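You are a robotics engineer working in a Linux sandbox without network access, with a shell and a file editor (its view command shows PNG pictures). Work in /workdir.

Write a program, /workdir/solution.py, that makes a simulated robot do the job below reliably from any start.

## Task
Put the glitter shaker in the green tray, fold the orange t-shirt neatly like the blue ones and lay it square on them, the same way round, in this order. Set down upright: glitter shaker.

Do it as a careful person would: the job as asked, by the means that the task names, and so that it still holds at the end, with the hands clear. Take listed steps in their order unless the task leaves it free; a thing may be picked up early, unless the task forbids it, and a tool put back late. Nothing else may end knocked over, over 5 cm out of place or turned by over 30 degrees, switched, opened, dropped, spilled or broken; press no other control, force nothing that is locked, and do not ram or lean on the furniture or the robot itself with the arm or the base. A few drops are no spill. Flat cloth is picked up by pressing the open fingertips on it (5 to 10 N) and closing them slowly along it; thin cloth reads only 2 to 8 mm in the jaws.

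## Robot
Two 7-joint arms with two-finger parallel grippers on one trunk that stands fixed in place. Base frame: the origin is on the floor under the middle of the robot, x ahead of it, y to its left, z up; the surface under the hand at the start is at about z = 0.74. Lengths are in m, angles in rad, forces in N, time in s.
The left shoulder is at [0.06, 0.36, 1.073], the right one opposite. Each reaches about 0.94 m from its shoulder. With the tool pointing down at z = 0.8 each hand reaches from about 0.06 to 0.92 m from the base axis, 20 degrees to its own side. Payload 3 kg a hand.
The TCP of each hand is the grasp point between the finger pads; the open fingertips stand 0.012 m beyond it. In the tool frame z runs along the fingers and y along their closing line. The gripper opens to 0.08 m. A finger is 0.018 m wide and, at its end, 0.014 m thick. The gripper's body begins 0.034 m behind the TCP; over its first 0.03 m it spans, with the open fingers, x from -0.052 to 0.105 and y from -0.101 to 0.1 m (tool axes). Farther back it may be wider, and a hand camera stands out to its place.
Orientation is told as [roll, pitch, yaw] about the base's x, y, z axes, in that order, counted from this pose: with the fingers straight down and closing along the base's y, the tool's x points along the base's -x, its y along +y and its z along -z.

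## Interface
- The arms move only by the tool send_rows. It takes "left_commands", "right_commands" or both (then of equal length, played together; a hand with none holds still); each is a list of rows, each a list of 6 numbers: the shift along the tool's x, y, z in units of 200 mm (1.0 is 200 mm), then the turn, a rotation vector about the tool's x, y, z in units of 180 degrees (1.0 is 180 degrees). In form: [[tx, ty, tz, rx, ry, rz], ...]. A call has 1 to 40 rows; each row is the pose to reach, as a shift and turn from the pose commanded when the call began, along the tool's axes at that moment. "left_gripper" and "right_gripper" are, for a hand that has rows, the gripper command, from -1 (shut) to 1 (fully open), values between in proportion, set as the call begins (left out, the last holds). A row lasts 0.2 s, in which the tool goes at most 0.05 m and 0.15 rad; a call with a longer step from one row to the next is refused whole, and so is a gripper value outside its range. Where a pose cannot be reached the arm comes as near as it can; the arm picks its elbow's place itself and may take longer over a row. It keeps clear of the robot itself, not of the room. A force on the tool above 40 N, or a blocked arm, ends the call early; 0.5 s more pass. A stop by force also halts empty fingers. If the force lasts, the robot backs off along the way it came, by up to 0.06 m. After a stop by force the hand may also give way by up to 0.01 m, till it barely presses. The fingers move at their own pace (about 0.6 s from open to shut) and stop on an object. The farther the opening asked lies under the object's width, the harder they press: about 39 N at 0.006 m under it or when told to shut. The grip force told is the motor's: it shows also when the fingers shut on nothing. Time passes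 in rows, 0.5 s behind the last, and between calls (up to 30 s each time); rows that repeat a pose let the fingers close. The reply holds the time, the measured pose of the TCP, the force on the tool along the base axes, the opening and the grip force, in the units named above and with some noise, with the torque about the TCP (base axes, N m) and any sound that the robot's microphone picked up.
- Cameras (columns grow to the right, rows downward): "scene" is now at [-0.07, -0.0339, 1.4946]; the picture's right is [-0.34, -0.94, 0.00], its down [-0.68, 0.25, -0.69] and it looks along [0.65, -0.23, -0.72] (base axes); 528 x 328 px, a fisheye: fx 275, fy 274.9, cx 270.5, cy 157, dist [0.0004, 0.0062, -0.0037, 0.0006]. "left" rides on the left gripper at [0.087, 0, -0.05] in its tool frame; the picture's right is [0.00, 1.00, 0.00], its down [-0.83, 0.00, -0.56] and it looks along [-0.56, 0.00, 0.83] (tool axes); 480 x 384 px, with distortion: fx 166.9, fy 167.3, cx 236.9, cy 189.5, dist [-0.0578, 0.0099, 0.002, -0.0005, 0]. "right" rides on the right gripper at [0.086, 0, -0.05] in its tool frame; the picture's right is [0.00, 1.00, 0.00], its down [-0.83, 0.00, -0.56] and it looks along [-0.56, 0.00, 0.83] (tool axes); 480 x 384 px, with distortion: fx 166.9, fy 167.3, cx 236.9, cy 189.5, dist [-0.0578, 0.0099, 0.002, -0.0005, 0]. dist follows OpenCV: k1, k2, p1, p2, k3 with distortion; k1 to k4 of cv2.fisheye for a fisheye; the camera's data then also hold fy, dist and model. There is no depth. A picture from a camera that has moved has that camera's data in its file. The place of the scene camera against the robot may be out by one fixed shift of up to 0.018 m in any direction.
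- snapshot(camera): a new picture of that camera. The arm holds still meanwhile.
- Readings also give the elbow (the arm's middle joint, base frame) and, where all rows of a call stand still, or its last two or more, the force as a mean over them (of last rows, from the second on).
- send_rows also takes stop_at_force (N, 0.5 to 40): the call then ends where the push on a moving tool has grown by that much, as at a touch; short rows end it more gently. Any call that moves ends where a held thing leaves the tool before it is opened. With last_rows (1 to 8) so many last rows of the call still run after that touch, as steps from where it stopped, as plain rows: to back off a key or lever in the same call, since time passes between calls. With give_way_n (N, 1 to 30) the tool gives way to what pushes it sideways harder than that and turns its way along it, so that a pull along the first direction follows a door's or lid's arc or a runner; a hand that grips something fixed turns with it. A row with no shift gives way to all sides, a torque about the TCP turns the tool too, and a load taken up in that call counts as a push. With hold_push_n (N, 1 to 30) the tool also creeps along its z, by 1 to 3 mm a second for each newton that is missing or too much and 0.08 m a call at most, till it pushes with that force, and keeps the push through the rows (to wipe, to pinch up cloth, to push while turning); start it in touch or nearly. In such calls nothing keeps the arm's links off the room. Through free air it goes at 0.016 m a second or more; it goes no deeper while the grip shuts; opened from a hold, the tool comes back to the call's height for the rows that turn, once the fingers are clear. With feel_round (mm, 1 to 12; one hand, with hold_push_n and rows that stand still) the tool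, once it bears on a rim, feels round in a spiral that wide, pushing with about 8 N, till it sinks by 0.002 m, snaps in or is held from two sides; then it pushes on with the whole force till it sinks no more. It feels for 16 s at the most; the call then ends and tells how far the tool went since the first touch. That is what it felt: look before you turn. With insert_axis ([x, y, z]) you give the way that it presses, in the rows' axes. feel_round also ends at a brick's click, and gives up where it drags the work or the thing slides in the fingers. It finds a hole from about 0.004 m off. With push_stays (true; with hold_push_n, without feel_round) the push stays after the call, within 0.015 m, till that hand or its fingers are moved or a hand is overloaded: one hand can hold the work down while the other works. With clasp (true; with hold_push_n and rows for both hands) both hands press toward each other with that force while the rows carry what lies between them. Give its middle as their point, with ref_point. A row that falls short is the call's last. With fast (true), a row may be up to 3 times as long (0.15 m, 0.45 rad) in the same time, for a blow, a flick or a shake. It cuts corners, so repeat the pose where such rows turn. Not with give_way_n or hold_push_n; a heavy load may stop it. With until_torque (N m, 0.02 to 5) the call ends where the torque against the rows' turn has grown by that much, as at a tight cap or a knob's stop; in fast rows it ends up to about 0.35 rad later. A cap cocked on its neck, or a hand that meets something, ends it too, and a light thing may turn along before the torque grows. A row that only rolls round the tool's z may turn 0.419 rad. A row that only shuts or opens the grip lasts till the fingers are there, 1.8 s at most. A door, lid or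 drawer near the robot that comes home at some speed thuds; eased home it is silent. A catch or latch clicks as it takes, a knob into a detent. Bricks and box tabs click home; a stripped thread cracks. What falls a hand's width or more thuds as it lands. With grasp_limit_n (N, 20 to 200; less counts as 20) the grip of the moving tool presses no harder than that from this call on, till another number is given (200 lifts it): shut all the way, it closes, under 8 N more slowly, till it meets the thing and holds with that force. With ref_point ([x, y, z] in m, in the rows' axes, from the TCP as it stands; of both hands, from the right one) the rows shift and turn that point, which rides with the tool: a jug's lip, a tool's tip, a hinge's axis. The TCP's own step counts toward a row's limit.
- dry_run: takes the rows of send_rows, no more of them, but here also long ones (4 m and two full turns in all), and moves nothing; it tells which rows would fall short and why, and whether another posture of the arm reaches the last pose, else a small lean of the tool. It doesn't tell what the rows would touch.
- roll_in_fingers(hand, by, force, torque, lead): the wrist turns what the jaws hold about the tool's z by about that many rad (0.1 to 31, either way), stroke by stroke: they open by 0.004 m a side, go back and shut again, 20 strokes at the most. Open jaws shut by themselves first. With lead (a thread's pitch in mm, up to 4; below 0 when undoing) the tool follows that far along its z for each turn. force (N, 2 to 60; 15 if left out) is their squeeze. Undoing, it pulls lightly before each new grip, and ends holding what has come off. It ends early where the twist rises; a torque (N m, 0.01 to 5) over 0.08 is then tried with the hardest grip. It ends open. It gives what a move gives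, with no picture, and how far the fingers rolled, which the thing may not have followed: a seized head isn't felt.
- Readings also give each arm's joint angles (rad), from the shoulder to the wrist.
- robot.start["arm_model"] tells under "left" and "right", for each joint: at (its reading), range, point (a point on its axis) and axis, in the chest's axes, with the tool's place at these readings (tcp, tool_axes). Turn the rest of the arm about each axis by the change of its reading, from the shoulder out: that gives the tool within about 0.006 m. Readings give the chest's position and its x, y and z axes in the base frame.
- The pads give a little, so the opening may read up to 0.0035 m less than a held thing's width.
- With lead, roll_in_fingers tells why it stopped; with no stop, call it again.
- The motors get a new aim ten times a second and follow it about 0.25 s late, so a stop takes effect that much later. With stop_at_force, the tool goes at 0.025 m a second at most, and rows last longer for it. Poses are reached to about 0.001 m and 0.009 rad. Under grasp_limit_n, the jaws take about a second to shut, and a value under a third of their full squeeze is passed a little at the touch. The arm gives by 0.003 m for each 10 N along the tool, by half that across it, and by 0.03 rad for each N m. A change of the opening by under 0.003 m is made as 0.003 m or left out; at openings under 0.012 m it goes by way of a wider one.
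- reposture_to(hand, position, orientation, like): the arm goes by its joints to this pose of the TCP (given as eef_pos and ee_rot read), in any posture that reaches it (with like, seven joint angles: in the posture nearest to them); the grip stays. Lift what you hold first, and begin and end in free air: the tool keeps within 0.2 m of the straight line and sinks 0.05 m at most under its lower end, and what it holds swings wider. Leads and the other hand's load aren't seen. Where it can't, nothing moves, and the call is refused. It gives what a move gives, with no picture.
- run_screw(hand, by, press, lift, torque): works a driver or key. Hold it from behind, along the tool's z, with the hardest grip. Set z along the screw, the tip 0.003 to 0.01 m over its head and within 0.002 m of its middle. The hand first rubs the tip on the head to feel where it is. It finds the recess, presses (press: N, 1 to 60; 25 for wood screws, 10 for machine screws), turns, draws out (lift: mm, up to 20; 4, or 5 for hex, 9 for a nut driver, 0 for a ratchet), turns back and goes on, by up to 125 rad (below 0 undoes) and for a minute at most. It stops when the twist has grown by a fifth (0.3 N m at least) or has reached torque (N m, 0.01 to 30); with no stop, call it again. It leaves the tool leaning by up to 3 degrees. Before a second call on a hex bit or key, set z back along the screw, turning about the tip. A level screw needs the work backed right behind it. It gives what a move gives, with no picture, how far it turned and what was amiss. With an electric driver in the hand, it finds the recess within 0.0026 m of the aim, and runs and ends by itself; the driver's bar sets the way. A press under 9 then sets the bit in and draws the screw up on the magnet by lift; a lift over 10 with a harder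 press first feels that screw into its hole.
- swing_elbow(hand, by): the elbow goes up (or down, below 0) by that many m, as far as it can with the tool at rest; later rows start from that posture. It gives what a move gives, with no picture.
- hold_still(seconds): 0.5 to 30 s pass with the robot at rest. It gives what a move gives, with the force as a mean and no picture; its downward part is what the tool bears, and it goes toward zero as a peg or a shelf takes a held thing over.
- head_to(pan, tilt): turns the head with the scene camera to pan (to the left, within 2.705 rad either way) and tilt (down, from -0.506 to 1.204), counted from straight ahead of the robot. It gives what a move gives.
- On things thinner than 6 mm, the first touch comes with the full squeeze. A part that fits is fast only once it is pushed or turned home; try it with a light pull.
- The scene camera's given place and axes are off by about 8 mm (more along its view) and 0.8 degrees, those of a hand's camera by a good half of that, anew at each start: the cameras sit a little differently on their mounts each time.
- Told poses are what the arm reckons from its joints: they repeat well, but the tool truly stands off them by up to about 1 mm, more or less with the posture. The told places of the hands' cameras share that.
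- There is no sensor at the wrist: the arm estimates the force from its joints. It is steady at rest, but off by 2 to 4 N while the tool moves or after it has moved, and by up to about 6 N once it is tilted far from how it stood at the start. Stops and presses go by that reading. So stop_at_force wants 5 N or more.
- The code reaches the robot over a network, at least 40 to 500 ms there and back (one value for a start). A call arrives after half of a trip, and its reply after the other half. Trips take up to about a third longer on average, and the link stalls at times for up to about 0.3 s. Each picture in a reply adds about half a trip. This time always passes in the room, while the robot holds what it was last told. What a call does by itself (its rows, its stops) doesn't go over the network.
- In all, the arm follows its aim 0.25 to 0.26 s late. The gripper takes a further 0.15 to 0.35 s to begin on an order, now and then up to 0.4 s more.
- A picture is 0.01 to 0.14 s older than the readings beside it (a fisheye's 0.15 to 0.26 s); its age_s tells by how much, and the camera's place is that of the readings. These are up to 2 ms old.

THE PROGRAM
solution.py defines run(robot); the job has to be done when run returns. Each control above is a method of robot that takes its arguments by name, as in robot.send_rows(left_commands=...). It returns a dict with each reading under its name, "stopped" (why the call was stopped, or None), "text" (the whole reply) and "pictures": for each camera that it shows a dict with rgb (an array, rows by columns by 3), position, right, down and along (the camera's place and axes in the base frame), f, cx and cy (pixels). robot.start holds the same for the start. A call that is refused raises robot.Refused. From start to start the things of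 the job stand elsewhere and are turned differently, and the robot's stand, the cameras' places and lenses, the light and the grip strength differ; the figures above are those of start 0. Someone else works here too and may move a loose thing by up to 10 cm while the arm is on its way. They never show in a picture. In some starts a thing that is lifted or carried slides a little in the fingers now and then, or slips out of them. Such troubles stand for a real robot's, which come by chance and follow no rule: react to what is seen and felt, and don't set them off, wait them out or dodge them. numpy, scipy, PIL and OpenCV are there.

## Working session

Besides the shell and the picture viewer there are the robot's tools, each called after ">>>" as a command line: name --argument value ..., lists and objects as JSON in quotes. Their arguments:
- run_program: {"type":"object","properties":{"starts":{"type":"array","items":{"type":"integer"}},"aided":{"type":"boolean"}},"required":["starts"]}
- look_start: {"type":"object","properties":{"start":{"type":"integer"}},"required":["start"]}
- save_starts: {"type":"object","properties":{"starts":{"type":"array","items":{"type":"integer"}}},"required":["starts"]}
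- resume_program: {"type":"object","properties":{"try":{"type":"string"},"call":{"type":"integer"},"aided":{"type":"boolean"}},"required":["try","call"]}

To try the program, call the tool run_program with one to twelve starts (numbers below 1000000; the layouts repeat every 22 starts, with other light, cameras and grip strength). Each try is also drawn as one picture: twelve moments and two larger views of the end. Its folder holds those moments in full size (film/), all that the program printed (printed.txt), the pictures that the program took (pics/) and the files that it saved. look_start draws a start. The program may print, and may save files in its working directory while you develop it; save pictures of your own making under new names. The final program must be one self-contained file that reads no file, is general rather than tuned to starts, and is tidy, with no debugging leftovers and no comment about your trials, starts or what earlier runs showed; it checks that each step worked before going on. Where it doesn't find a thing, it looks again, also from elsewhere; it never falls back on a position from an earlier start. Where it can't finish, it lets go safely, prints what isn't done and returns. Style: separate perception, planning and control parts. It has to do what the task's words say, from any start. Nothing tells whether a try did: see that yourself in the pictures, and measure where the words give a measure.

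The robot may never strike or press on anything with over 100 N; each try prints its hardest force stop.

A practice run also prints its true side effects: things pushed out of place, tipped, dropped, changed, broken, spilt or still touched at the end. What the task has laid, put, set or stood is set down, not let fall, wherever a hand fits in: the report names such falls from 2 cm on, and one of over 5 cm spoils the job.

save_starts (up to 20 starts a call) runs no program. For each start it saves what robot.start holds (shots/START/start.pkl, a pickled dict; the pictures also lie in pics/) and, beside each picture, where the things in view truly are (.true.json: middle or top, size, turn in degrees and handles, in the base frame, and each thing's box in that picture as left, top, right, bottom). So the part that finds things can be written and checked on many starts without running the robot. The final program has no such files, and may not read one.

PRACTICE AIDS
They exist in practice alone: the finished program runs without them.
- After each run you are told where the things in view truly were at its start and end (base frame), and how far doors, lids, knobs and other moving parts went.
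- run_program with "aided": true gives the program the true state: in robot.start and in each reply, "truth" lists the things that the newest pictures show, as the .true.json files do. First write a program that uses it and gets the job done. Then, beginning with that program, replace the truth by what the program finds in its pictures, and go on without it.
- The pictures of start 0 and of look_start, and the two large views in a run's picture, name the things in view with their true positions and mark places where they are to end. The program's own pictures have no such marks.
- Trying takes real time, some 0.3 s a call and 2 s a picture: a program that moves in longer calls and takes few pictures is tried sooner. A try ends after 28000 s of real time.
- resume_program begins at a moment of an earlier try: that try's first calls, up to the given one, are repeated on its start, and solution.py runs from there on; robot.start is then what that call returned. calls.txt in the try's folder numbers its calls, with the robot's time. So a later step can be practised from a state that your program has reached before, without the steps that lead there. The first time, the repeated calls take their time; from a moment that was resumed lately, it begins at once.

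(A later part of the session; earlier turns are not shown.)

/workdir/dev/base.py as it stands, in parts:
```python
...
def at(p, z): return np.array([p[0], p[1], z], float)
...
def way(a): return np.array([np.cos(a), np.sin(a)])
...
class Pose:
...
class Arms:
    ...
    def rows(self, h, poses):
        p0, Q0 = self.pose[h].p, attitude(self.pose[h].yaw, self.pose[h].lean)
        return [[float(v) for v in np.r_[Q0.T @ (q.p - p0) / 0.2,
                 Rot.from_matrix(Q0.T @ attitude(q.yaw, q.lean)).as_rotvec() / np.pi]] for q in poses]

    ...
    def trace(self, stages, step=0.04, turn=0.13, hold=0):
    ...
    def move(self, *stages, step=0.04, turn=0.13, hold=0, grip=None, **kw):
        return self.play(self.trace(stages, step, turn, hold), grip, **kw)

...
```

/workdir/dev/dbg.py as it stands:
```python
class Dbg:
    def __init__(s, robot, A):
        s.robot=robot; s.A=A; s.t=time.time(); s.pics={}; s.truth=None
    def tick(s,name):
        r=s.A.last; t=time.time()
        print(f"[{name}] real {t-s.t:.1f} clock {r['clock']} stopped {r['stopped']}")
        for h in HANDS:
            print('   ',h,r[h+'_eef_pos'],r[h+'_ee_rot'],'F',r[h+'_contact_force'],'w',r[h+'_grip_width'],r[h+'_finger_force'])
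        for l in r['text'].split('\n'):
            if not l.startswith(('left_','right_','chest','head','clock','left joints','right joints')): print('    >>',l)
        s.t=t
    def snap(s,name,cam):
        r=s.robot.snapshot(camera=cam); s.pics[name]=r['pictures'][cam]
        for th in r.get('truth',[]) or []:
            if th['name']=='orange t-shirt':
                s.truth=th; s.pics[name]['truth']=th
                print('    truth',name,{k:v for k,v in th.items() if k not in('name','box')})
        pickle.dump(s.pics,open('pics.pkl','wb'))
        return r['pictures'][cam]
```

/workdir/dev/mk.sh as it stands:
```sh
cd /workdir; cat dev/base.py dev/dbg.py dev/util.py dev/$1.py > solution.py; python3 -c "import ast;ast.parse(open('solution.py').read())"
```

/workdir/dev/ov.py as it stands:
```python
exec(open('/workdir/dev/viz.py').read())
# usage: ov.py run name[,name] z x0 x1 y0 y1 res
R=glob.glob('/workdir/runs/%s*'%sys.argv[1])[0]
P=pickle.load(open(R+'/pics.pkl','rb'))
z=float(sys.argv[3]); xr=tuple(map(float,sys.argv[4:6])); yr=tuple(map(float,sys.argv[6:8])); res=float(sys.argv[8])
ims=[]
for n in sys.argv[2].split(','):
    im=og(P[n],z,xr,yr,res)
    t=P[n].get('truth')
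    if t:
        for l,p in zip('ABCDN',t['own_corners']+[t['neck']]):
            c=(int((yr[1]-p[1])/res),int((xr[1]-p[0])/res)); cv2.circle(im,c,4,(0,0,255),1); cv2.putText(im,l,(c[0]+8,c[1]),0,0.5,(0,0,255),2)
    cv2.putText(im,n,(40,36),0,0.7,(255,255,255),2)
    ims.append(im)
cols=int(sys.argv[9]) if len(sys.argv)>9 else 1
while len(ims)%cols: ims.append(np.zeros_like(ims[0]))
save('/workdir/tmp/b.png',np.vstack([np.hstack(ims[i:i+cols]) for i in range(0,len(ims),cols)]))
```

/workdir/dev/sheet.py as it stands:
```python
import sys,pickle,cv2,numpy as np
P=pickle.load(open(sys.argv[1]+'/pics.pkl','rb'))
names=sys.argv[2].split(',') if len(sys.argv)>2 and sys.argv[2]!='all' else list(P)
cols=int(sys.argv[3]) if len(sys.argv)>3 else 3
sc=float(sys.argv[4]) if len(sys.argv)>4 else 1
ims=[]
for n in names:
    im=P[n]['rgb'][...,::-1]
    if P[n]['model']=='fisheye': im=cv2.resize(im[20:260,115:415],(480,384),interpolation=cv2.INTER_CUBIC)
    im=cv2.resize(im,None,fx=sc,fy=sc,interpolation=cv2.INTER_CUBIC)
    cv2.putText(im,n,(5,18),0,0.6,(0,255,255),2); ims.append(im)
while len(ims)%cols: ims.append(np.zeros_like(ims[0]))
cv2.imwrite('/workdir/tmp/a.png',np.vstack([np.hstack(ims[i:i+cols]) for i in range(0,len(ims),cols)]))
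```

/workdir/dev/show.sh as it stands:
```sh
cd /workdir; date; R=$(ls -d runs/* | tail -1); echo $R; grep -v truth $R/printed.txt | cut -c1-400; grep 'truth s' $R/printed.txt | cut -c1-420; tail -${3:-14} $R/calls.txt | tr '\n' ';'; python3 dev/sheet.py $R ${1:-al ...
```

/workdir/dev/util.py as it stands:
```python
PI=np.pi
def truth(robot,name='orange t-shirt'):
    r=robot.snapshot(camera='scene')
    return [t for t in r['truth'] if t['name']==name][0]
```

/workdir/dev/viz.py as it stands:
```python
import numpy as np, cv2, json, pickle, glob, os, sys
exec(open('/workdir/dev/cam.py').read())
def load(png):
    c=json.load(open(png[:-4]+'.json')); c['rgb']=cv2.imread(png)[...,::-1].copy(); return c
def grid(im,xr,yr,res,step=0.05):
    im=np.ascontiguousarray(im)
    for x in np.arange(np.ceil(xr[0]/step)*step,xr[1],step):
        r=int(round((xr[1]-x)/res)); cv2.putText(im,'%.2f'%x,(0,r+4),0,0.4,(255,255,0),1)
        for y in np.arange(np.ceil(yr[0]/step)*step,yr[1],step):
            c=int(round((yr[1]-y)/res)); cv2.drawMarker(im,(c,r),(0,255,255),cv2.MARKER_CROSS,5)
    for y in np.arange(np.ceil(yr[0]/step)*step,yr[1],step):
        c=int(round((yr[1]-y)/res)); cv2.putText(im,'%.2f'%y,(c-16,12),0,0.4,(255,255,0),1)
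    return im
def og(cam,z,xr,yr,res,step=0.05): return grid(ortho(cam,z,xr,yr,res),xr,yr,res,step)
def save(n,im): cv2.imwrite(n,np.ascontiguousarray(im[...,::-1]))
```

```bash
cd /workdir; bash /workdir/dev/show.sh all 3 26; python3 dev/ov.py 015 r6 0.795 0.52 0.92 -0.7 -0.28 0.0005
```

```text
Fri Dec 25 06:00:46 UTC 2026
runs/015_start0
[touch] real 8.8 clock 109.5 stopped None
    left [0.5497, 0.4202, 1.0494] [0.0, -0.003, -1.569] F [-0.9, -0.4, 0.6] w 0.0798 0.1
    right [0.6064, 0.1897, 0.7572] [-0.002, -0.002, 0.001] F [-0.4, -1.2, 8.7] w 0.035 0.3
[shut] real 8.7 clock 110.8 stopped None
    left [0.5497, 0.4202, 1.0494] [0.0, -0.003, -1.569] F [-1.0, -0.3, 0.6] w 0.0798 0.0
    right [0.6068, 0.189, 0.7569] [-0.004, -0.005, 0.002] F [-0.6, -2.7, 10.2] w 0.0023 39.1
[hang] real 36.0 clock 117.2 stopped None
    left [0.5497, 0.2503, 0.9994] [0.004, -0.601, -1.573] F [-0.2, 1.8, -0.6] w 0.0798 0.1
    right [0.6606, -0.12, 1.2697] [0.004, 0.002, 1.572] F [-0.1, -1.0, -0.1] w 0.0023 39.0
[over] real 18.1 clock 121.4 stopped None
    left [0.5496, 0.2503, 0.9994] [0.004, -0.601, -1.573] F [-0.5, 1.9, -1.4] w 0.0798 0.2
    right [0.8599, -0.4944, 1.285] [-0.588, 0.094, 1.548] F [0.2, -0.2, 0.6] w 0.0023 38.9
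[half] real 21.0 clock 124.9 stopped None
    left [0.5495, 0.2504, 0.9994] [0.004, -0.601, -1.573] F [-0.2, 2.2, -1.5] w 0.0798 0.1
    right [0.6088, -0.4866, 1.0059] [-0.004, 0.0, 1.573] F [0.4, -0.5, 1.0] w 0.0023 39.0
[fold] real 28.0 clock 127.9 stopped None
    left [0.5496, 0.2503, 0.9994] [0.004, -0.601, -1.573] F [-1.0, 1.4, -1.2] w 0.0798 0.0
    right [0.8091, -0.4943, 0.8202] [0.003, 0.0, 1.574] F [0.1, -1.4, 1.2] w 0.0023 38.8
[look] real 26.0 clock 132.8 stopped None
    left [0.5496, 0.2502, 0.9993] [0.004, -0.601, -1.573] F [-0.9, 2.2, -1.0] w 0.0798 0.1
    right [0.74, -0.4907, 0.9996] [-0.003, 0.105, -0.003] F [0.5, 0.4, 2.0] w 0.0302 0.0
    truth s1 {'centre': [0.597, 0.026, 0.767], 'corners': [[0.581, 0.241, 0.75], [0.54, 0.247, 0.751], [0.51, -0.235, 0.749], [0.673, -0.222, 0.752]], 'top_z': 0.901, 'own_corners': [[0.682, -0.201, 0.765], [0.523, -0.226, 0.752], [0.61, 0.132, 0.781], [0.617, 0.094, 0.853]], 'lies_open': 0.44, 'neck': [0.576, 0.222, 0.769]}
    truth s2 {'centre': [0.656, -0.111, 0.995], 'corners': [[0.622, -0.017, 1.064], [0.594, -0.17, 0.908], [0.641, -0.211, 0.878], [0.749, -0.081, 0.826]], 'top_z': 1.271, 'own_corners': [[0.674, -0.16, 0.839], [0.675, -0.1, 0.748], [0.636, -0.089, 0.836], [0.714, -0.128, 1.205]], 'lies_open': 0.12, 'neck': [0.626, -0.046, 1.116]}
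    truth s3 {'centre': [0.861, -0.485, 1.009], 'corners': [[0.837, -0.393, 1.076], [0.801, -0.545, 0.922], [0.897, -0.554, 1.205], [0.95, -0.428, 0.816]], 'top_z': 1.284, 'own_corners': [[0.853, -0.542, 0.858], [0.871, -0.426, 0.742], [0.842, -0.459, 0.848], [0.911, -0.538, 1.225]], 'lies_open': 0.12, 'neck': [0.832, -0.422, 1.128]}
    truth s4 {'centre': [0.74, -0.471, 0.823], 'corners': [[0.626, -0.373, 0.8], [0.623, -0.529, 0.933], [0.849, -0.565, 0.749], [0.942, -0.423, 0.742]], 'top_z': 1.007, 'own_corners': [[0.852, -0.538, 0.751], [0.876, -0.418, 0.741], [0.837, -0.455, 0.78], [0.67, -0.52, 0.945]], 'lies_open': 0.28, 'neck': [0.614, -0.4, 0.854]}
    truth s5 {'centre': [0.769, -0.47, 0.795], 'corners': [[0.635, -0.369, 0.798], [0.643, -0.496, 0.803], [0.856, -0.559, 0.746], [0.942, -0.423, 0.742]], 'top_z': 0.84, 'own_corners': [[0.852, -0.538, 0.749], [0.877, -0.418, 0.741], [0.837, -0.455, 0.78], [0.755, -0.52, 0.808]], 'lies_open': 0.24, 'neck': [0.683, -0.404, 0.808]}
    truth s6 {'centre': [0.767, -0.47, 0.795], 'corners': [[0.629, -0.369, 0.79], [0.631, -0.488, 0.795], [0.881, -0.537, 0.744], [0.942, -0.423, 0.742]], 'top_z': 0.845, 'own_corners': [[0.852, -0.536, 0.747], [0.877, -0.418, 0.741], [0.837, -0.455, 0.78], [0.753, -0.522, 0.808]], 'lies_open': 0.25, 'neck': [0.674, -0.4, 0.805]}
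54 99.1 s snapshot;55 99.2 s snapshot;56 100.4 s send_rows;57 104.0 s send_rows;58 108.3 s send_rows;59 109.5 s send_rows;60 109.6 s snapshot;61 110.8 s send_rows;62 110.9 s snapshot;63 112.5 s send_rows;64 112.5 s snapshot;65 117.2 s send_rows;66 117.2 s snapshot;67 117.3 s snapshot;68 121.4 s send_rows;69 121.5 s snapshot;70 124.9 s send_rows;71 125.0 s snapshot;72 125.1 s snapshot;73 127.9 s send_rows;74 127.9 s snapshot;75 128.0 s snapshot;76 129.2 s send_rows;77 132.8 s send_rows;78 132.9 s snapshot;79 133.0 s snapshot;
```

View /workdir/tmp/a.png

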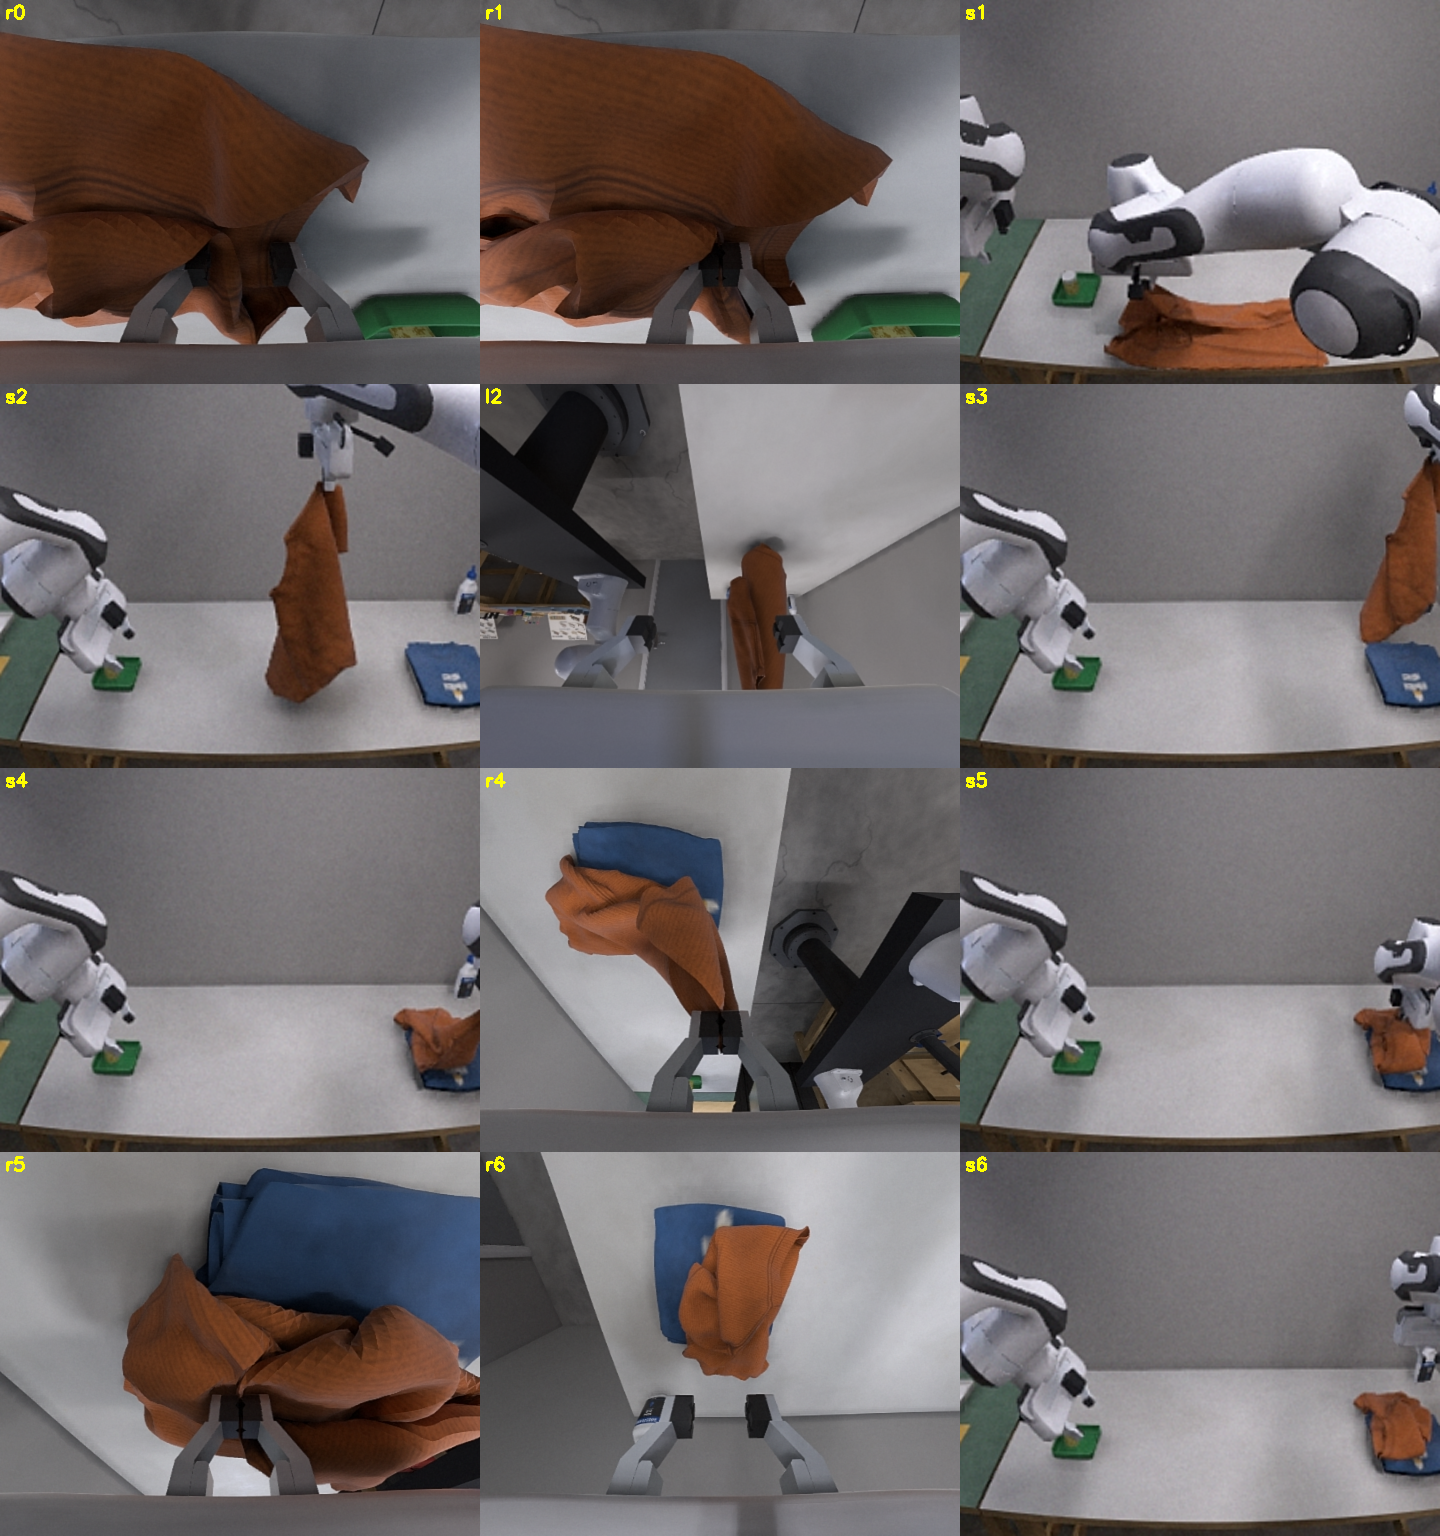

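View /workdir/tmp/b.png

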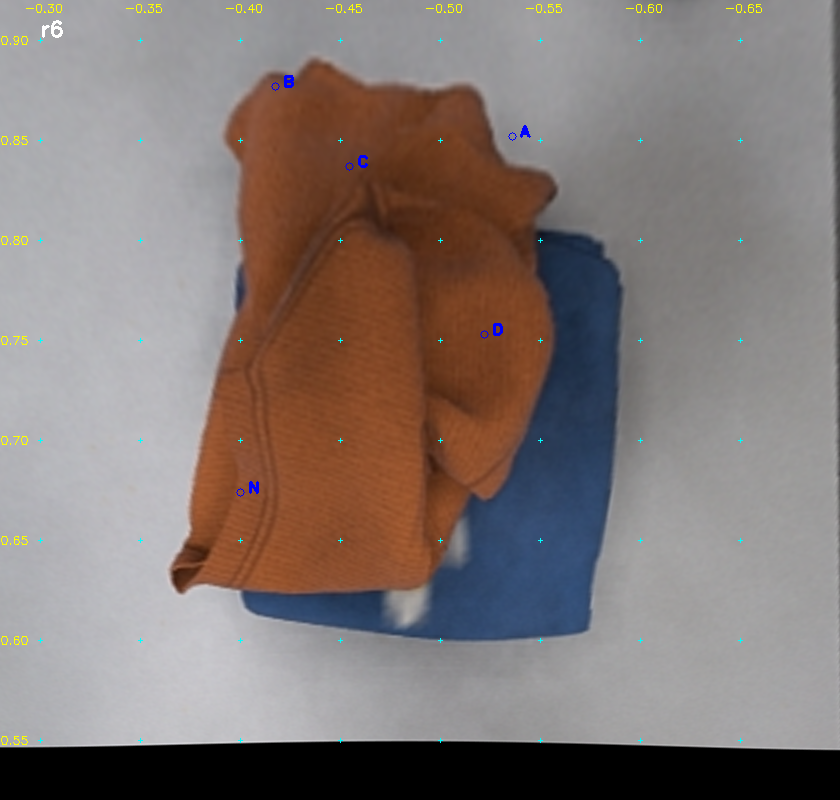

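```bash
cd /workdir; cat > tmp/lay.py <<'E'
import json,glob,numpy as np
for s in range(22):
    T={}
    for f in glob.glob(f'shots/{s}/pics/*.true.json'):
        for t in json.load(open(f)):
            T.setdefault(t['name'],{})[tuple(t.get('centre',t.get('top')))]=t
    g=lambda n:list(T.get(n,{}).values())
    sh=g('glitter shaker'); tr=g('small tray'); o=g('orange t-shirt'); b=sorted(g('folded blue t-shirt'),key=lambda t:-t['centre'][2]); gl=g('glue bottle')
    f=lambda L:[(t['centre'][0],t['centre'][1],t.get('yaw')) for t in L]
    d=''
    if b:
        c=np.array(b[0]['centre'][:2]); a=np.radians(b[0]['yaw']+90); e=np.array([np.cos(a),np.sin(a)]); n=np.array([-e[1],e[0]])
        d='nl %.2f fl %.2f far %.2f'%(np.linalg.norm(c-0.11*e+0.09*n-[0.06,0.36]),np.linalg.norm(c+0.11*e+0.09*n-[0.06,0.36]),np.linalg.norm(c+0.11*e-[0.06,-0.36]))
    print(s,'sh',f(sh),'tray',f(tr),'o',[t['centre'][:2] for t in o],'pile',f(b),'glue',f(gl),d, [k for k in T if k not in('glitter shaker','small tray','green tray','orange t-shirt','folded blue t-shirt','glue bottle')])
E
python3 tmp/lay.py
```

```text
Traceback (most recent call last):
  File "/workdir/tmp/lay.py", line 6, in <module>
    T.setdefault(t['name'],{})[tuple(t.get('centre',t.get('top')))]=t
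                 ~^^^^^^^^
TypeError: string indices must be integers, not 'str'
```

```bash
cd /workdir; cat > dev/e12.py <<'E'
def run(robot):
    A = Arms(robot); D=Dbg(robot,A)
    def dry(name,*stages):
        paths=A.trace(stages,step=0.1,turn=0.4)
        r=robot.dry_run(**{h+'_commands':A.rows(h,p) for h,p in paths.items()})
        print(name,len(paths['right']),r['text'][:300].replace('\n',' | '))
    for lean in (0.0,0.15,0.3):
        dry(('hem',lean),dict(right=Pose([0.69,-0.215,0.757],PI,[0,0])),dict(left=Pose([0.53,-0.215,0.757],0,[lean,0])))
    for y in (0.1,0.2):
      for lean in (0.3,0.5,0.8):
        dry(('end',y,lean),dict(right=Pose([0.69,-0.215,0.9],PI,[0,0])),dict(left=Pose([0.53,-0.215,0.9],0,[0.3,0])),
            dict(right=Pose([0.69,y,0.78],PI),left=Pose([0.53,y,0.78],0,[lean*0.7,-lean*0.7])))
    def pile():
        r=robot.snapshot(camera='right'); D.snap('p%d'%len(D.pics),'right')
        b=sorted([t for t in r['truth'] if t['name']=='folded blue t-shirt'],key=lambda t:t['centre'][2]); print(b); return b
    look=dict(right=Pose([0.68,-0.47,1.0],0))
    A.move(look,step=0.048); b=pile()
    c=np.array(b[0]['centre'][:2]); a=np.radians(b[0]['yaw']+90); e=way(a); n=way(a+PI/2)
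    p=c-n*0.14
    A.move(dict(right=Pose(at(p,0.85),a+PI/2,[0,0])),dict(right=Pose(at(p,0.758),a+PI/2,[0,0])))
    A.move(dict(right=Pose(at(p+n*0.05,0.758),a+PI/2,[0,0])),step=0.01); D.tick('push'); D.snap('q','right')
    A.move(dict(right=Pose(at(p+n*0.03,0.758),a+PI/2,[0,0])),dict(right=Pose(at(p+n*0.03,0.87),a+PI/2,[0,0])),look); pile()
E
bash dev/mk.sh e12
```

```text
(no output)
```

>>> run_program --starts '[0,1,2]' --aided true

```text
start 0: the program ran to its end; ended at 14 s after 18 calls; force stops 0; side effects: none; picture: runs/016_start0/film.png
truly, at the start (base frame, m): glitter shaker middle [0.706, -0.282, 0.766], turned 119.0 degrees; green tray top [0.74, 0.353, 0.744], turned -93.0 degrees; orange t-shirt middle [0.704, 0.06, 0.75], its own corners (two of the hem, then the upper outer ends) [[0.644, 0.157, 0.767], [0.622, 0.117, 0.742], [0.71, 0.245, 0.758], [0.664, -0.209, 0.741]], the middle of its top edge [0.67, -0.019, 0.772], 42% lying open; small tray middle [0.74, 0.353, 0.752], turned -93.0 degrees
truly, at the end (base frame, m): glitter shaker middle [0.706, -0.282, 0.766], turned 119.0 degrees; green tray top [0.74, 0.353, 0.744], turned -93.0 degrees; orange t-shirt middle [0.704, 0.06, 0.75], its own corners (two of the hem, then the upper outer ends) [[0.644, 0.157, 0.767], [0.622, 0.117, 0.742], [0.71, 0.245, 0.758], [0.664, -0.209, 0.741]], the middle of its top edge [0.67, -0.019, 0.772], 42% lying open; folded blue t-shirt middle [0.717, -0.472, 0.771], turned -91.0 degrees; folded blue t-shirt middle [0.727, -0.48, 0.75], turned -93.0 degrees; glue bottle middle [1.01, -0.65, 0.827], turned -75.0 degrees; small tray middle [0.74, 0.353, 0.752], turned -93.0 degrees
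)
('end', 0.2, 0.3) 19 right hand would fall short: row 18, 19 (row 18: joint 1, 2 at its end (1 is at the shoulder); short by 0.069 m and 0.07 rad; another posture of the arm reaches the last pose)
('end', 0.2, 0.5) 19 left hand would fall short: row 14, 15 (row 14: the arm would meet the other arm; short by 0.087 m and 0.035 rad; another posture of the arm reaches the last pose)
('end', 0.2, 0.8) 19 left hand would fall short: row 14, 18, 19 (row 14: the arm would meet the other arm; short by 0.014 m and 0.0 rad; another posture of the arm reaches the last pose) | right hand would fall short: row 19 (row 19: the arm would meet the other arm; short by 0.034 m and 0.017 rad; another posture of the 
    truth p0 {'centre': [0.704, 0.06, 0.75], 'corners': [[0.812, 0.22, 0.765], [0.581, 0.225, 0.758], [0.644, -0.203, 0.759], [0.721, -0.195, 0.748]], 'top_z': 0.784, 'own_corners': [[0.644, 0.157, 0.767], [0.622, 0.117, 0.742], [0.71, 0.245, 0.758], [0.664, -0.209, 0.741]], 'lies_open': 0.42, 'neck': [0.67, -0.019, 0.772]}
[{'name': 'folded blue t-shirt', 'centre': [0.728, -0.501, 0.75], 'size': [0.215, 0.244, 0.021], 'yaw': -95.0, 'tilt': 0, 'foot_top_z': [0.738, 0.762]}, {'name': 'folded blue t-shirt', 'centre': [0.719, -0.49, 0.771], 'size': [0.215, 0.244, 0.021], 'yaw': -92.0, 'tilt': 0, 'foot_top_z': [0.761, 0.781]}]
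[push] real 23.1 clock 9.8 stopped None
    left [0.4561, 0.268, 1.0785] [0.0, 0.0, 0.0] F [-1.1, 0.0, 1.3] w 0.08 0.1
    right [0.7201, -0.591, 0.7589] [0.0, 0.002, 1.484] F [-1.1, -2.6, 0.4] w 0.08 0.0
    truth q {'centre': [0.704, 0.06, 0.75], 'corners': [[0.812, 0.22, 0.765], [0.581, 0.225, 0.758], [0.644, -0.203, 0.759], [0.721, -0.195, 0.748]], 'top_z': 0.784, 'own_corners': [[0.644, 0.157, 0.767], [0.622, 0.117, 0.742], [0.71, 0.245, 0.758], [0.664, -0.209, 0.741]], 'lies_open': 0.42, 'neck': [0.67, -0.019, 0.772]}
    truth p2 {'centre': [0.704, 0.06, 0.75], 'corners': [[0.812, 0.22, 0.765], [0.581, 0.225, 0.758], [0.644, -0.203, 0.759], [0.721, -0.195, 0.748]], 'top_z': 0.784, 'own_corners': [[0.644, 0.157, 0.767], [0.622, 0.117, 0.742], [0.71, 0.245, 0.758], [0.664, -0.209, 0.741]], 'lies_open': 0.42, 'neck': [0.67, -0.019, 0.772]}
[{'name': 'folded blue t-shirt', 'centre': [0.727, -0.48, 0.75], 'size': [0.215, 0.244, 0.021], 'yaw': -93.0, 'tilt': 0, 'foot_top_z': [0.738, 0.762]}, {'name': 'folded blue t-shirt', 'centre': [0.717, -0.472, 0.771], 'size': [0.215, 0.244, 0.021], 'yaw': -91.0, 'tilt': 0, 'foot_top_z': [0.761, 0.781]}]

start 1: the program ran to its end; ended at 17 s after 18 calls; force stops 0; side effects: none; picture: runs/016_start1/film.png
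truly, at the start (base frame, m): glitter shaker middle [0.626, -0.147, 0.766], turned 40.0 degrees; green tray top [0.696, 0.459, 0.744], turned -90.0 degrees; orange t-shirt middle [0.681, 0.139, 0.75], its own corners (two of the hem, then the upper outer ends) [[0.613, 0.23, 0.767], [0.594, 0.188, 0.742], [0.671, 0.324, 0.757], [0.665, -0.133, 0.741]], the middle of its top edge [0.654, 0.058, 0.772], 42% lying open; folded blue t-shirt middle [0.697, -0.363, 0.771], turned -82.0 degrees; folded blue t-shirt middle [0.711, -0.364, 0.75], turned -85.0 degrees; small tray middle [0.696, 0.459, 0.752], turned -90.0 degrees
truly, at the end (base frame, m): glitter shaker middle [0.626, -0.147, 0.766], turned 40.0 degrees; green tray top [0.696, 0.459, 0.744], turned -90.0 degrees; orange t-shirt middle [0.681, 0.139, 0.75], its own corners (two of the hem, then the upper outer ends) [[0.613, 0.23, 0.767], [0.594, 0.188, 0.742], [0.671, 0.324, 0.757], [0.665, -0.133, 0.741]], the middle of its top edge [0.654, 0.058, 0.772], 42% lying open; folded blue t-shirt middle [0.692, -0.337, 0.771], turned -81.0 degrees; folded blue t-shirt middle [0.706, -0.336, 0.75], turned -83.0 degrees; glue bottle middle [1.01, -0.55, 0.827], turned -75.0 degrees; small tray middle [0.696, 0.459, 0.752], turned -90.0 degrees
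short: row 14 (row 14: the arm would meet the other arm; short by 0.004 m and 0.0 rad; another posture of the arm reaches the last pose) | right hand would fall short: row 15, 16, 17, 18, 19 (row 15: the arm would meet the other arm; short by 0.024 m and 1.763 rad; another posture
('end', 0.2, 0.5) 19 right hand would fall short: row 15, 16, 17, 18, 19 (row 15: joint 7 at its end (1 is at the shoulder); short by 0.009 m and 0.716 rad; another posture of the arm reaches the last pose)
('end', 0.2, 0.8) 19 right hand would fall short: row 15, 16, 17, 18, 19 (row 15: joint 7 at its end (1 is at the shoulder); short by 0.009 m and 0.716 rad; another posture of the arm reaches the last pose)
    truth p0 {'centre': [0.681, 0.139, 0.75], 'corners': [[0.774, 0.308, 0.765], [0.544, 0.293, 0.758], [0.645, -0.128, 0.759], [0.72, -0.114, 0.748]], 'top_z': 0.784, 'own_corners': [[0.613, 0.23, 0.767], [0.594, 0.188, 0.742], [0.671, 0.324, 0.757], [0.665, -0.133, 0.741]], 'lies_open': 0.42, 'neck': [0.654, 0.058, 0.772]}
[{'name': 'folded blue t-shirt', 'centre': [0.711, -0.364, 0.75], 'size': [0.215, 0.244, 0.021], 'yaw': -85.0, 'tilt': 0, 'foot_top_z': [0.738, 0.762]}, {'name': 'folded blue t-shirt', 'centre': [0.697, -0.363, 0.771], 'size': [0.215, 0.244, 0.021], 'yaw': -82.0, 'tilt': 0, 'foot_top_z': [0.761, 0.781]}]
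[push] real 26.7 clock 11.9 stopped None
    left [0.4516, 0.3111, 1.0542] [-0.002, 0.0, 0.005] F [-0.1, 0.1, 0.4] w 0.08 0.1
    right [0.7192, -0.4535, 0.7589] [0.002, 0.0, 1.66] F [1.0, -0.7, -0.1] w 0.08 0.1
    truth q {'centre': [0.681, 0.139, 0.75], 'corners': [[0.774, 0.308, 0.765], [0.544, 0.293, 0.758], [0.645, -0.128, 0.759], [0.72, -0.114, 0.748]], 'top_z': 0.784, 'own_corners': [[0.613, 0.23, 0.767], [0.594, 0.188, 0.742], [0.671, 0.324, 0.757], [0.665, -0.133, 0.741]], 'lies_open': 0.42, 'neck': [0.654, 0.058, 0.772]}
    truth p2 {'centre': [0.681, 0.139, 0.75], 'corners': [[0.774, 0.308, 0.765], [0.544, 0.293, 0.758], [0.645, -0.128, 0.759], [0.72, -0.114, 0.748]], 'top_z': 0.784, 'own_corners': [[0.613, 0.23, 0.767], [0.594, 0.188, 0.742], [0.671, 0.324, 0.757], [0.665, -0.133, 0.741]], 'lies_open': 0.42, 'neck': [0.654, 0.058, 0.772]}
[{'name': 'folded blue t-shirt', 'centre': [0.706, -0.336, 0.75], 'size': [0.215, 0.244, 0.021], 'yaw': -83.0, 'tilt': 0, 'foot_top_z': [0.738, 0.762]}, {'name': 'folded blue t-shirt', 'centre': [0.692, -0.337, 0.771], 'size': [0.215, 0.244, 0.021], 'yaw': -81.0, 'tilt': 0, 'foot_top_z': [0.761, 0.781]}]

start 2: the program ran to its end; ended at 15 s after 18 calls; force stops 0; side effects: none; picture: runs/016_start2/film.png
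truly, at the start (base frame, m): glitter shaker middle [0.601, -0.095, 0.766], turned 126.0 degrees; green tray top [0.816, 0.404, 0.744], turned -93.0 degrees; orange t-shirt middle [0.703, 0.163, 0.75], its own corners (two of the hem, then the upper outer ends) [[0.64, 0.257, 0.767], [0.619, 0.216, 0.742], [0.704, 0.347, 0.758], [0.672, -0.108, 0.741]], the middle of its top edge [0.672, 0.083, 0.772], 42% lying open; folded blue t-shirt middle [0.715, -0.383, 0.771], turned -82.0 degrees; small tray middle [0.816, 0.404, 0.752], turned -93.0 degrees; folded blue t-shirt middle [0.728, -0.383, 0.75], turned -84.0 degrees
truly, at the end (base frame, m): glitter shaker middle [0.601, -0.095, 0.766], turned 126.0 degrees; green tray top [0.816, 0.404, 0.744], turned -93.0 degrees; orange t-shirt middle [0.703, 0.163, 0.75], its own corners (two of the hem, then the upper outer ends) [[0.64, 0.257, 0.767], [0.619, 0.216, 0.742], [0.704, 0.347, 0.758], [0.672, -0.108, 0.741]], the middle of its top edge [0.672, 0.083, 0.772], 42% lying open; folded blue t-shirt middle [0.708, -0.355, 0.771], turned -80.0 degrees; folded blue t-shirt middle [0.722, -0.354, 0.75], turned -82.0 degrees; glue bottle middle [1.01, -0.55, 0.827], turned -75.0 degrees; small tray middle [0.816, 0.404, 0.752], turned -93.0 degrees

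('end', 0.2, 0.3) 19 left hand would fall short: row 19 (row 19: the arm would meet the other arm; short by 0.077 m and 0.035 rad; another posture of the arm reaches the last pose) | right hand would fall short: row 19 (row 19: the arm would meet the other arm; short by 0.077 m and 0.07 rad; another posture of the arm rea
('end', 0.2, 0.5) 19 right hand would fall short: row 18 (row 18: the arm would meet the other arm; short by 0.034 m and 0.017 rad; another posture of the arm reaches the last pose)
('end', 0.2, 0.8) 19 left hand would fall short: row 14, 15 (row 14: the arm would meet the other arm; short by 0.079 m and 0.035 rad; another posture of the arm reaches the last pose)
    truth p0 {'centre': [0.703, 0.163, 0.75], 'corners': [[0.806, 0.326, 0.765], [0.575, 0.323, 0.758], [0.652, -0.103, 0.759], [0.729, -0.092, 0.748]], 'top_z': 0.784, 'own_corners': [[0.64, 0.257, 0.767], [0.619, 0.216, 0.742], [0.704, 0.347, 0.758], [0.672, -0.108, 0.741]], 'lies_open': 0.42, 'neck': [0.672, 0.083, 0.772]}
[{'name': 'folded blue t-shirt', 'centre': [0.728, -0.383, 0.75], 'size': [0.215, 0.244, 0.021], 'yaw': -84.0, 'tilt': 0, 'foot_top_z': [0.738, 0.762]}, {'name': 'folded blue t-shirt', 'centre': [0.715, -0.383, 0.771], 'size': [0.215, 0.244, 0.021], 'yaw': -82.0, 'tilt': 0, 'foot_top_z': [0.761, 0.781]}]
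[push] real 22.4 clock 10.1 stopped None
    left [0.5037, 0.321, 0.9872] [0.0, -0.002, 0.0] F [0.9, -0.9, -0.5] w 0.08 0.1
    right [0.737, -0.4721, 0.7579] [-0.004, 0.002, 1.677] F [0.2, -1.8, -0.9] w 0.08 0.1
    truth q {'centre': [0.703, 0.163, 0.75], 'corners': [[0.806, 0.326, 0.765], [0.575, 0.323, 0.758], [0.652, -0.103, 0.759], [0.729, -0.092, 0.748]], 'top_z': 0.784, 'own_corners': [[0.64, 0.257, 0.767], [0.619, 0.216, 0.742], [0.704, 0.347, 0.758], [0.672, -0.108, 0.741]], 'lies_open': 0.42, 'neck': [0.672, 0.083, 0.772]}
    truth p2 {'centre': [0.703, 0.163, 0.75], 'corners': [[0.806, 0.326, 0.765], [0.575, 0.323, 0.758], [0.652, -0.103, 0.759], [0.729, -0.092, 0.748]], 'top_z': 0.784, 'own_corners': [[0.64, 0.257, 0.767], [0.619, 0.216, 0.742], [0.704, 0.347, 0.758], [0.672, -0.108, 0.741]], 'lies_open': 0.42, 'neck': [0.672, 0.083, 0.772]}
[{'name': 'folded blue t-shirt', 'centre': [0.722, -0.354, 0.75], 'size': [0.215, 0.244, 0.021], 'yaw': -82.0, 'tilt': 0, 'foot_top_z': [0.738, 0.762]}, {'name': 'folded blue t-shirt', 'centre': [0.708, -0.355, 0.771], 'size': [0.215, 0.244, 0.021], 'yaw': -80.0, 'tilt': 0, 'foot_top_z': [0.761, 0.781]}]
```

```bash
cd /workdir; ls -la --time-style=full-iso runs/01[6-9]*/printed.txt; cat runs/016*/printed.txt | cut -c1-420; python3 dev/sheet.py runs/016_start0 all 3
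```

```text
-rw-r--r-- 1 agent agent 3590 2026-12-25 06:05:38.807118493 +0000 runs/016_start0/printed.txt
-rw-r--r-- 1 agent agent 3634 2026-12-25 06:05:44.976526038 +0000 runs/016_start1/printed.txt
-rw-r--r-- 1 agent agent 3667 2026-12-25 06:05:39.851820638 +0000 runs/016_start2/printed.txt
('hem', 0.0) 14 left hand would fall short: row 13, 14 (row 13: the arm would meet the other arm; short by 0.073 m and 0.0 rad; another posture of the arm reaches the last pose)
('hem', 0.15) 14 left hand would fall short: row 13, 14 (row 13: the arm would meet the other arm; short by 0.018 m and 0.0 rad; another posture of the arm reaches the last pose)
('hem', 0.3) 14 left hand would fall short: row 14 (row 14: the arm would meet the other arm; short by 0.073 m and 0.035 rad; another posture of the arm reaches the last pose)
('end', 0.1, 0.3) 18 left hand would fall short: row 14, 15 (row 14: the arm would meet the other arm; short by 0.087 m and 0.035 rad; another posture of the arm reaches the last pose)
('end', 0.1, 0.5) 18 left hand would fall short: row 14, 15 (row 14: the arm would meet the other arm; short by 0.087 m and 0.035 rad; another posture of the arm reaches the last pose)
('end', 0.1, 0.8) 18 left hand would fall short: row 14, 15, 18 (row 14: the arm would meet the other arm; short by 0.087 m and 0.035 rad; another posture of the arm reaches the last pose)
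('end', 0.2, 0.3) 19 right hand would fall short: row 18, 19 (row 18: joint 1, 2 at its end (1 is at the shoulder); short by 0.069 m and 0.07 rad; another posture of the arm reaches the last pose)
('end', 0.2, 0.5) 19 left hand would fall short: row 14, 15 (row 14: the arm would meet the other arm; short by 0.087 m and 0.035 rad; another posture of the arm reaches the last pose)
('end', 0.2, 0.8) 19 left hand would fall short: row 14, 18, 19 (row 14: the arm would meet the other arm; short by 0.014 m and 0.0 rad; another posture of the arm reaches the last pose) | right hand would fall short: row 19 (row 19: the arm would meet the other arm; short by 0.034 m and 0.017 rad; another posture of the 
    truth p0 {'centre': [0.704, 0.06, 0.75], 'corners': [[0.812, 0.22, 0.765], [0.581, 0.225, 0.758], [0.644, -0.203, 0.759], [0.721, -0.195, 0.748]], 'top_z': 0.784, 'own_corners': [[0.644, 0.157, 0.767], [0.622, 0.117, 0.742], [0.71, 0.245, 0.758], [0.664, -0.209, 0.741]], 'lies_open': 0.42, 'neck': [0.67, -0.019, 0.772]}
[{'name': 'folded blue t-shirt', 'centre': [0.728, -0.501, 0.75], 'size': [0.215, 0.244, 0.021], 'yaw': -95.0, 'tilt': 0, 'foot_top_z': [0.738, 0.762]}, {'name': 'folded blue t-shirt', 'centre': [0.719, -0.49, 0.771], 'size': [0.215, 0.244, 0.021], 'yaw': -92.0, 'tilt': 0, 'foot_top_z': [0.761, 0.781]}]
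[push] real 23.1 clock 9.8 stopped None
    left [0.4561, 0.268, 1.0785] [0.0, 0.0, 0.0] F [-1.1, 0.0, 1.3] w 0.08 0.1
    right [0.7201, -0.591, 0.7589] [0.0, 0.002, 1.484] F [-1.1, -2.6, 0.4] w 0.08 0.0
    truth q {'centre': [0.704, 0.06, 0.75], 'corners': [[0.812, 0.22, 0.765], [0.581, 0.225, 0.758], [0.644, -0.203, 0.759], [0.721, -0.195, 0.748]], 'top_z': 0.784, 'own_corners': [[0.644, 0.157, 0.767], [0.622, 0.117, 0.742], [0.71, 0.245, 0.758], [0.664, -0.209, 0.741]], 'lies_open': 0.42, 'neck': [0.67, -0.019, 0.772]}
    truth p2 {'centre': [0.704, 0.06, 0.75], 'corners': [[0.812, 0.22, 0.765], [0.581, 0.225, 0.758], [0.644, -0.203, 0.759], [0.721, -0.195, 0.748]], 'top_z': 0.784, 'own_corners': [[0.644, 0.157, 0.767], [0.622, 0.117, 0.742], [0.71, 0.245, 0.758], [0.664, -0.209, 0.741]], 'lies_open': 0.42, 'neck': [0.67, -0.019, 0.772]}
[{'name': 'folded blue t-shirt', 'centre': [0.727, -0.48, 0.75], 'size': [0.215, 0.244, 0.021], 'yaw': -93.0, 'tilt': 0, 'foot_top_z': [0.738, 0.762]}, {'name': 'folded blue t-shirt', 'centre': [0.717, -0.472, 0.771], 'size': [0.215, 0.244, 0.021], 'yaw': -91.0, 'tilt': 0, 'foot_top_z': [0.761, 0.781]}]
('hem', 0.0) 15 left hand would fall short: row 14, 15 (row 14: the arm would meet the other arm; short by 0.033 m and 0.0 rad; another posture of the arm reaches the last pose)
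('hem', 0.15) 15 left hand would fall short: row 14, 15 (row 14: the arm would meet the other arm; short by 0.015 m and 0.0 rad; another posture of the arm reaches the last pose)
('hem', 0.3) 15 left hand would fall short: row 15 (row 15: the arm would meet the other arm; short by 0.059 m and 0.017 rad; another posture of the arm reaches the last pose)
('end', 0.1, 0.3) 18 left hand would fall short: row 14, 15 (row 14: the arm would meet the other arm; short by 0.075 m and 0.035 rad; another posture of the arm reaches the last pose)
('end', 0.1, 0.5) 18 left hand would fall short: row 14, 15 (row 14: the arm would meet the other arm; short by 0.075 m and 0.035 rad; another posture of the arm reaches the last pose)
('end', 0.1, 0.8) 18 left hand would fall short: row 14, 15, 18 (row 14: the arm would meet the other arm; short by 0.075 m and 0.035 rad; another posture of the arm reaches the last pose)
('end', 0.2, 0.3) 19 left hand would fall short: row 14 (row 14: the arm would meet the other arm; short by 0.004 m and 0.0 rad; another posture of the arm reaches the last pose) | right hand would fall short: row 15, 16, 17, 18, 19 (row 15: the arm would meet the other arm; short by 0.024 m and 1.763 rad; another posture
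('end', 0.2, 0.5) 19 right hand would fall short: row 15, 16, 17, 18, 19 (row 15: joint 7 at its end (1 is at the shoulder); short by 0.009 m and 0.716 rad; another posture of the arm reaches the last pose)
('end', 0.2, 0.8) 19 right hand would fall short: row 15, 16, 17, 18, 19 (row 15: joint 7 at its end (1 is at the shoulder); short by 0.009 m and 0.716 rad; another posture of the arm reaches the last pose)
    truth p0 {'centre': [0.681, 0.139, 0.75], 'corners': [[0.774, 0.308, 0.765], [0.544, 0.293, 0.758], [0.645, -0.128, 0.759], [0.72, -0.114, 0.748]], 'top_z': 0.784, 'own_corners': [[0.613, 0.23, 0.767], [0.594, 0.188, 0.742], [0.671, 0.324, 0.757], [0.665, -0.133, 0.741]], 'lies_open': 0.42, 'neck': [0.654, 0.058, 0.772]}
[{'name': 'folded blue t-shirt', 'centre': [0.711, -0.364, 0.75], 'size': [0.215, 0.244, 0.021], 'yaw': -85.0, 'tilt': 0, 'foot_top_z': [0.738, 0.762]}, {'name': 'folded blue t-shirt', 'centre': [0.697, -0.363, 0.771], 'size': [0.215, 0.244, 0.021], 'yaw': -82.0, 'tilt': 0, 'foot_top_z': [0.761, 0.781]}]
[push] real 26.7 clock 11.9 stopped None
    left [0.4516, 0.3111, 1.0542] [-0.002, 0.0, 0.005] F [-0.1, 0.1, 0.4] w 0.08 0.1
    right [0.7192, -0.4535, 0.7589] [0.002, 0.0, 1.66] F [1.0, -0.7, -0.1] w 0.08 0.1
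    truth q {'centre': [0.681, 0.139, 0.75], 'corners': [[0.774, 0.308, 0.765], [0.544, 0.293, 0.758], [0.645, -0.128, 0.759], [0.72, -0.114, 0.748]], 'top_z': 0.784, 'own_corners': [[0.613, 0.23, 0.767], [0.594, 0.188, 0.742], [0.671, 0.324, 0.757], [0.665, -0.133, 0.741]], 'lies_open': 0.42, 'neck': [0.654, 0.058, 0.772]}
    truth p2 {'centre': [0.681, 0.139, 0.75], 'corners': [[0.774, 0.308, 0.765], [0.544, 0.293, 0.758], [0.645, -0.128, 0.759], [0.72, -0.114, 0.748]], 'top_z': 0.784, 'own_corners': [[0.613, 0.23, 0.767], [0.594, 0.188, 0.742], [0.671, 0.324, 0.757], [0.665, -0.133, 0.741]], 'lies_open': 0.42, 'neck': [0.654, 0.058, 0.772]}
[{'name': 'folded blue t-shirt', 'centre': [0.706, -0.336, 0.75], 'size': [0.215, 0.244, 0.021], 'yaw': -83.0, 'tilt': 0, 'foot_top_z': [0.738, 0.762]}, {'name': 'folded blue t-shirt', 'centre': [0.692, -0.337, 0.771], 'size': [0.215, 0.244, 0.021], 'yaw': -81.0, 'tilt': 0, 'foot_top_z': [0.761, 0.781]}]
('hem', 0.0) 14 left hand would fall short: row 13, 14 (row 13: the arm would meet the other arm; short by 0.033 m and 0.0 rad; no clear posture reaches the last pose from here; it does with the tool turned by [0.0, -0.262, 0.0] rad about the base axes)
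('hem', 0.15) 14 left hand would fall short: row 13, 14 (row 13: the arm would meet the other arm; short by 0.005 m and 0.0 rad; another posture of the arm reaches the last pose)
('hem', 0.3) 14 left hand would fall short: row 14 (row 14: the arm would meet the other arm; short by 0.067 m and 0.035 rad; another posture of the arm reaches the last pose)
('end', 0.1, 0.3) 18 left hand would fall short: row 14, 15 (row 14: the arm would meet the other arm; short by 0.079 m and 0.035 rad; another posture of the arm reaches the last pose)
('end', 0.1, 0.5) 18 left hand would fall short: row 14, 15 (row 14: the arm would meet the other arm; short by 0.079 m and 0.035 rad; another posture of the arm reaches the last pose)
('end', 0.1, 0.8) 18 left hand would fall short: row 14, 15, 18 (row 14: the arm would meet the other arm; short by 0.079 m and 0.035 rad; another posture of the arm reaches the last pose)
('end', 0.2, 0.3) 19 left hand would fall short: row 19 (row 19: the arm would meet the other arm; short by 0.077 m and 0.035 rad; another posture of the arm reaches the last pose) | right hand would fall short: row 19 (row 19: the arm would meet the other arm; short by 0.077 m and 0.07 rad; another posture of the arm rea
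('end', 0.2, 0.5) 19 right hand would fall short: row 18 (row 18: the arm would meet the other arm; short by 0.034 m and 0.017 rad; another posture of the arm reaches the last pose)
('end', 0.2, 0.8) 19 left hand would fall short: row 14, 15 (row 14: the arm would meet the other arm; short by 0.079 m and 0.035 rad; another posture of the arm reaches the last pose)
    truth p0 {'centre': [0.703, 0.163, 0.75], 'corners': [[0.806, 0.326, 0.765], [0.575, 0.323, 0.758], [0.652, -0.103, 0.759], [0.729, -0.092, 0.748]], 'top_z': 0.784, 'own_corners': [[0.64, 0.257, 0.767], [0.619, 0.216, 0.742], [0.704, 0.347, 0.758], [0.672, -0.108, 0.741]], 'lies_open': 0.42, 'neck': [0.672, 0.083, 0.772]}
[{'name': 'folded blue t-shirt', 'centre': [0.728, -0.383, 0.75], 'size': [0.215, 0.244, 0.021], 'yaw': -84.0, 'tilt': 0, 'foot_top_z': [0.738, 0.762]}, {'name': 'folded blue t-shirt', 'centre': [0.715, -0.383, 0.771], 'size': [0.215, 0.244, 0.021], 'yaw': -82.0, 'tilt': 0, 'foot_top_z': [0.761, 0.781]}]
[push] real 22.4 clock 10.1 stopped None
    left [0.5037, 0.321, 0.9872] [0.0, -0.002, 0.0] F [0.9, -0.9, -0.5] w 0.08 0.1
    right [0.737, -0.4721, 0.7579] [-0.004, 0.002, 1.677] F [0.2, -1.8, -0.9] w 0.08 0.1
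    truth q {'centre': [0.703, 0.163, 0.75], 'corners': [[0.806, 0.326, 0.765], [0.575, 0.323, 0.758], [0.652, -0.103, 0.759], [0.729, -0.092, 0.748]], 'top_z': 0.784, 'own_corners': [[0.64, 0.257, 0.767], [0.619, 0.216, 0.742], [0.704, 0.347, 0.758], [0.672, -0.108, 0.741]], 'lies_open': 0.42, 'neck': [0.672, 0.083, 0.772]}
    truth p2 {'centre': [0.703, 0.163, 0.75], 'corners': [[0.806, 0.326, 0.765], [0.575, 0.323, 0.758], [0.652, -0.103, 0.759], [0.729, -0.092, 0.748]], 'top_z': 0.784, 'own_corners': [[0.64, 0.257, 0.767], [0.619, 0.216, 0.742], [0.704, 0.347, 0.758], [0.672, -0.108, 0.741]], 'lies_open': 0.42, 'neck': [0.672, 0.083, 0.772]}
[{'name': 'folded blue t-shirt', 'centre': [0.722, -0.354, 0.75], 'size': [0.215, 0.244, 0.021], 'yaw': -82.0, 'tilt': 0, 'foot_top_z': [0.738, 0.762]}, {'name': 'folded blue t-shirt', 'centre': [0.708, -0.355, 0.771], 'size': [0.215, 0.244, 0.021], 'yaw': -80.0, 'tilt': 0, 'foot_top_z': [0.761, 0.781]}]
```

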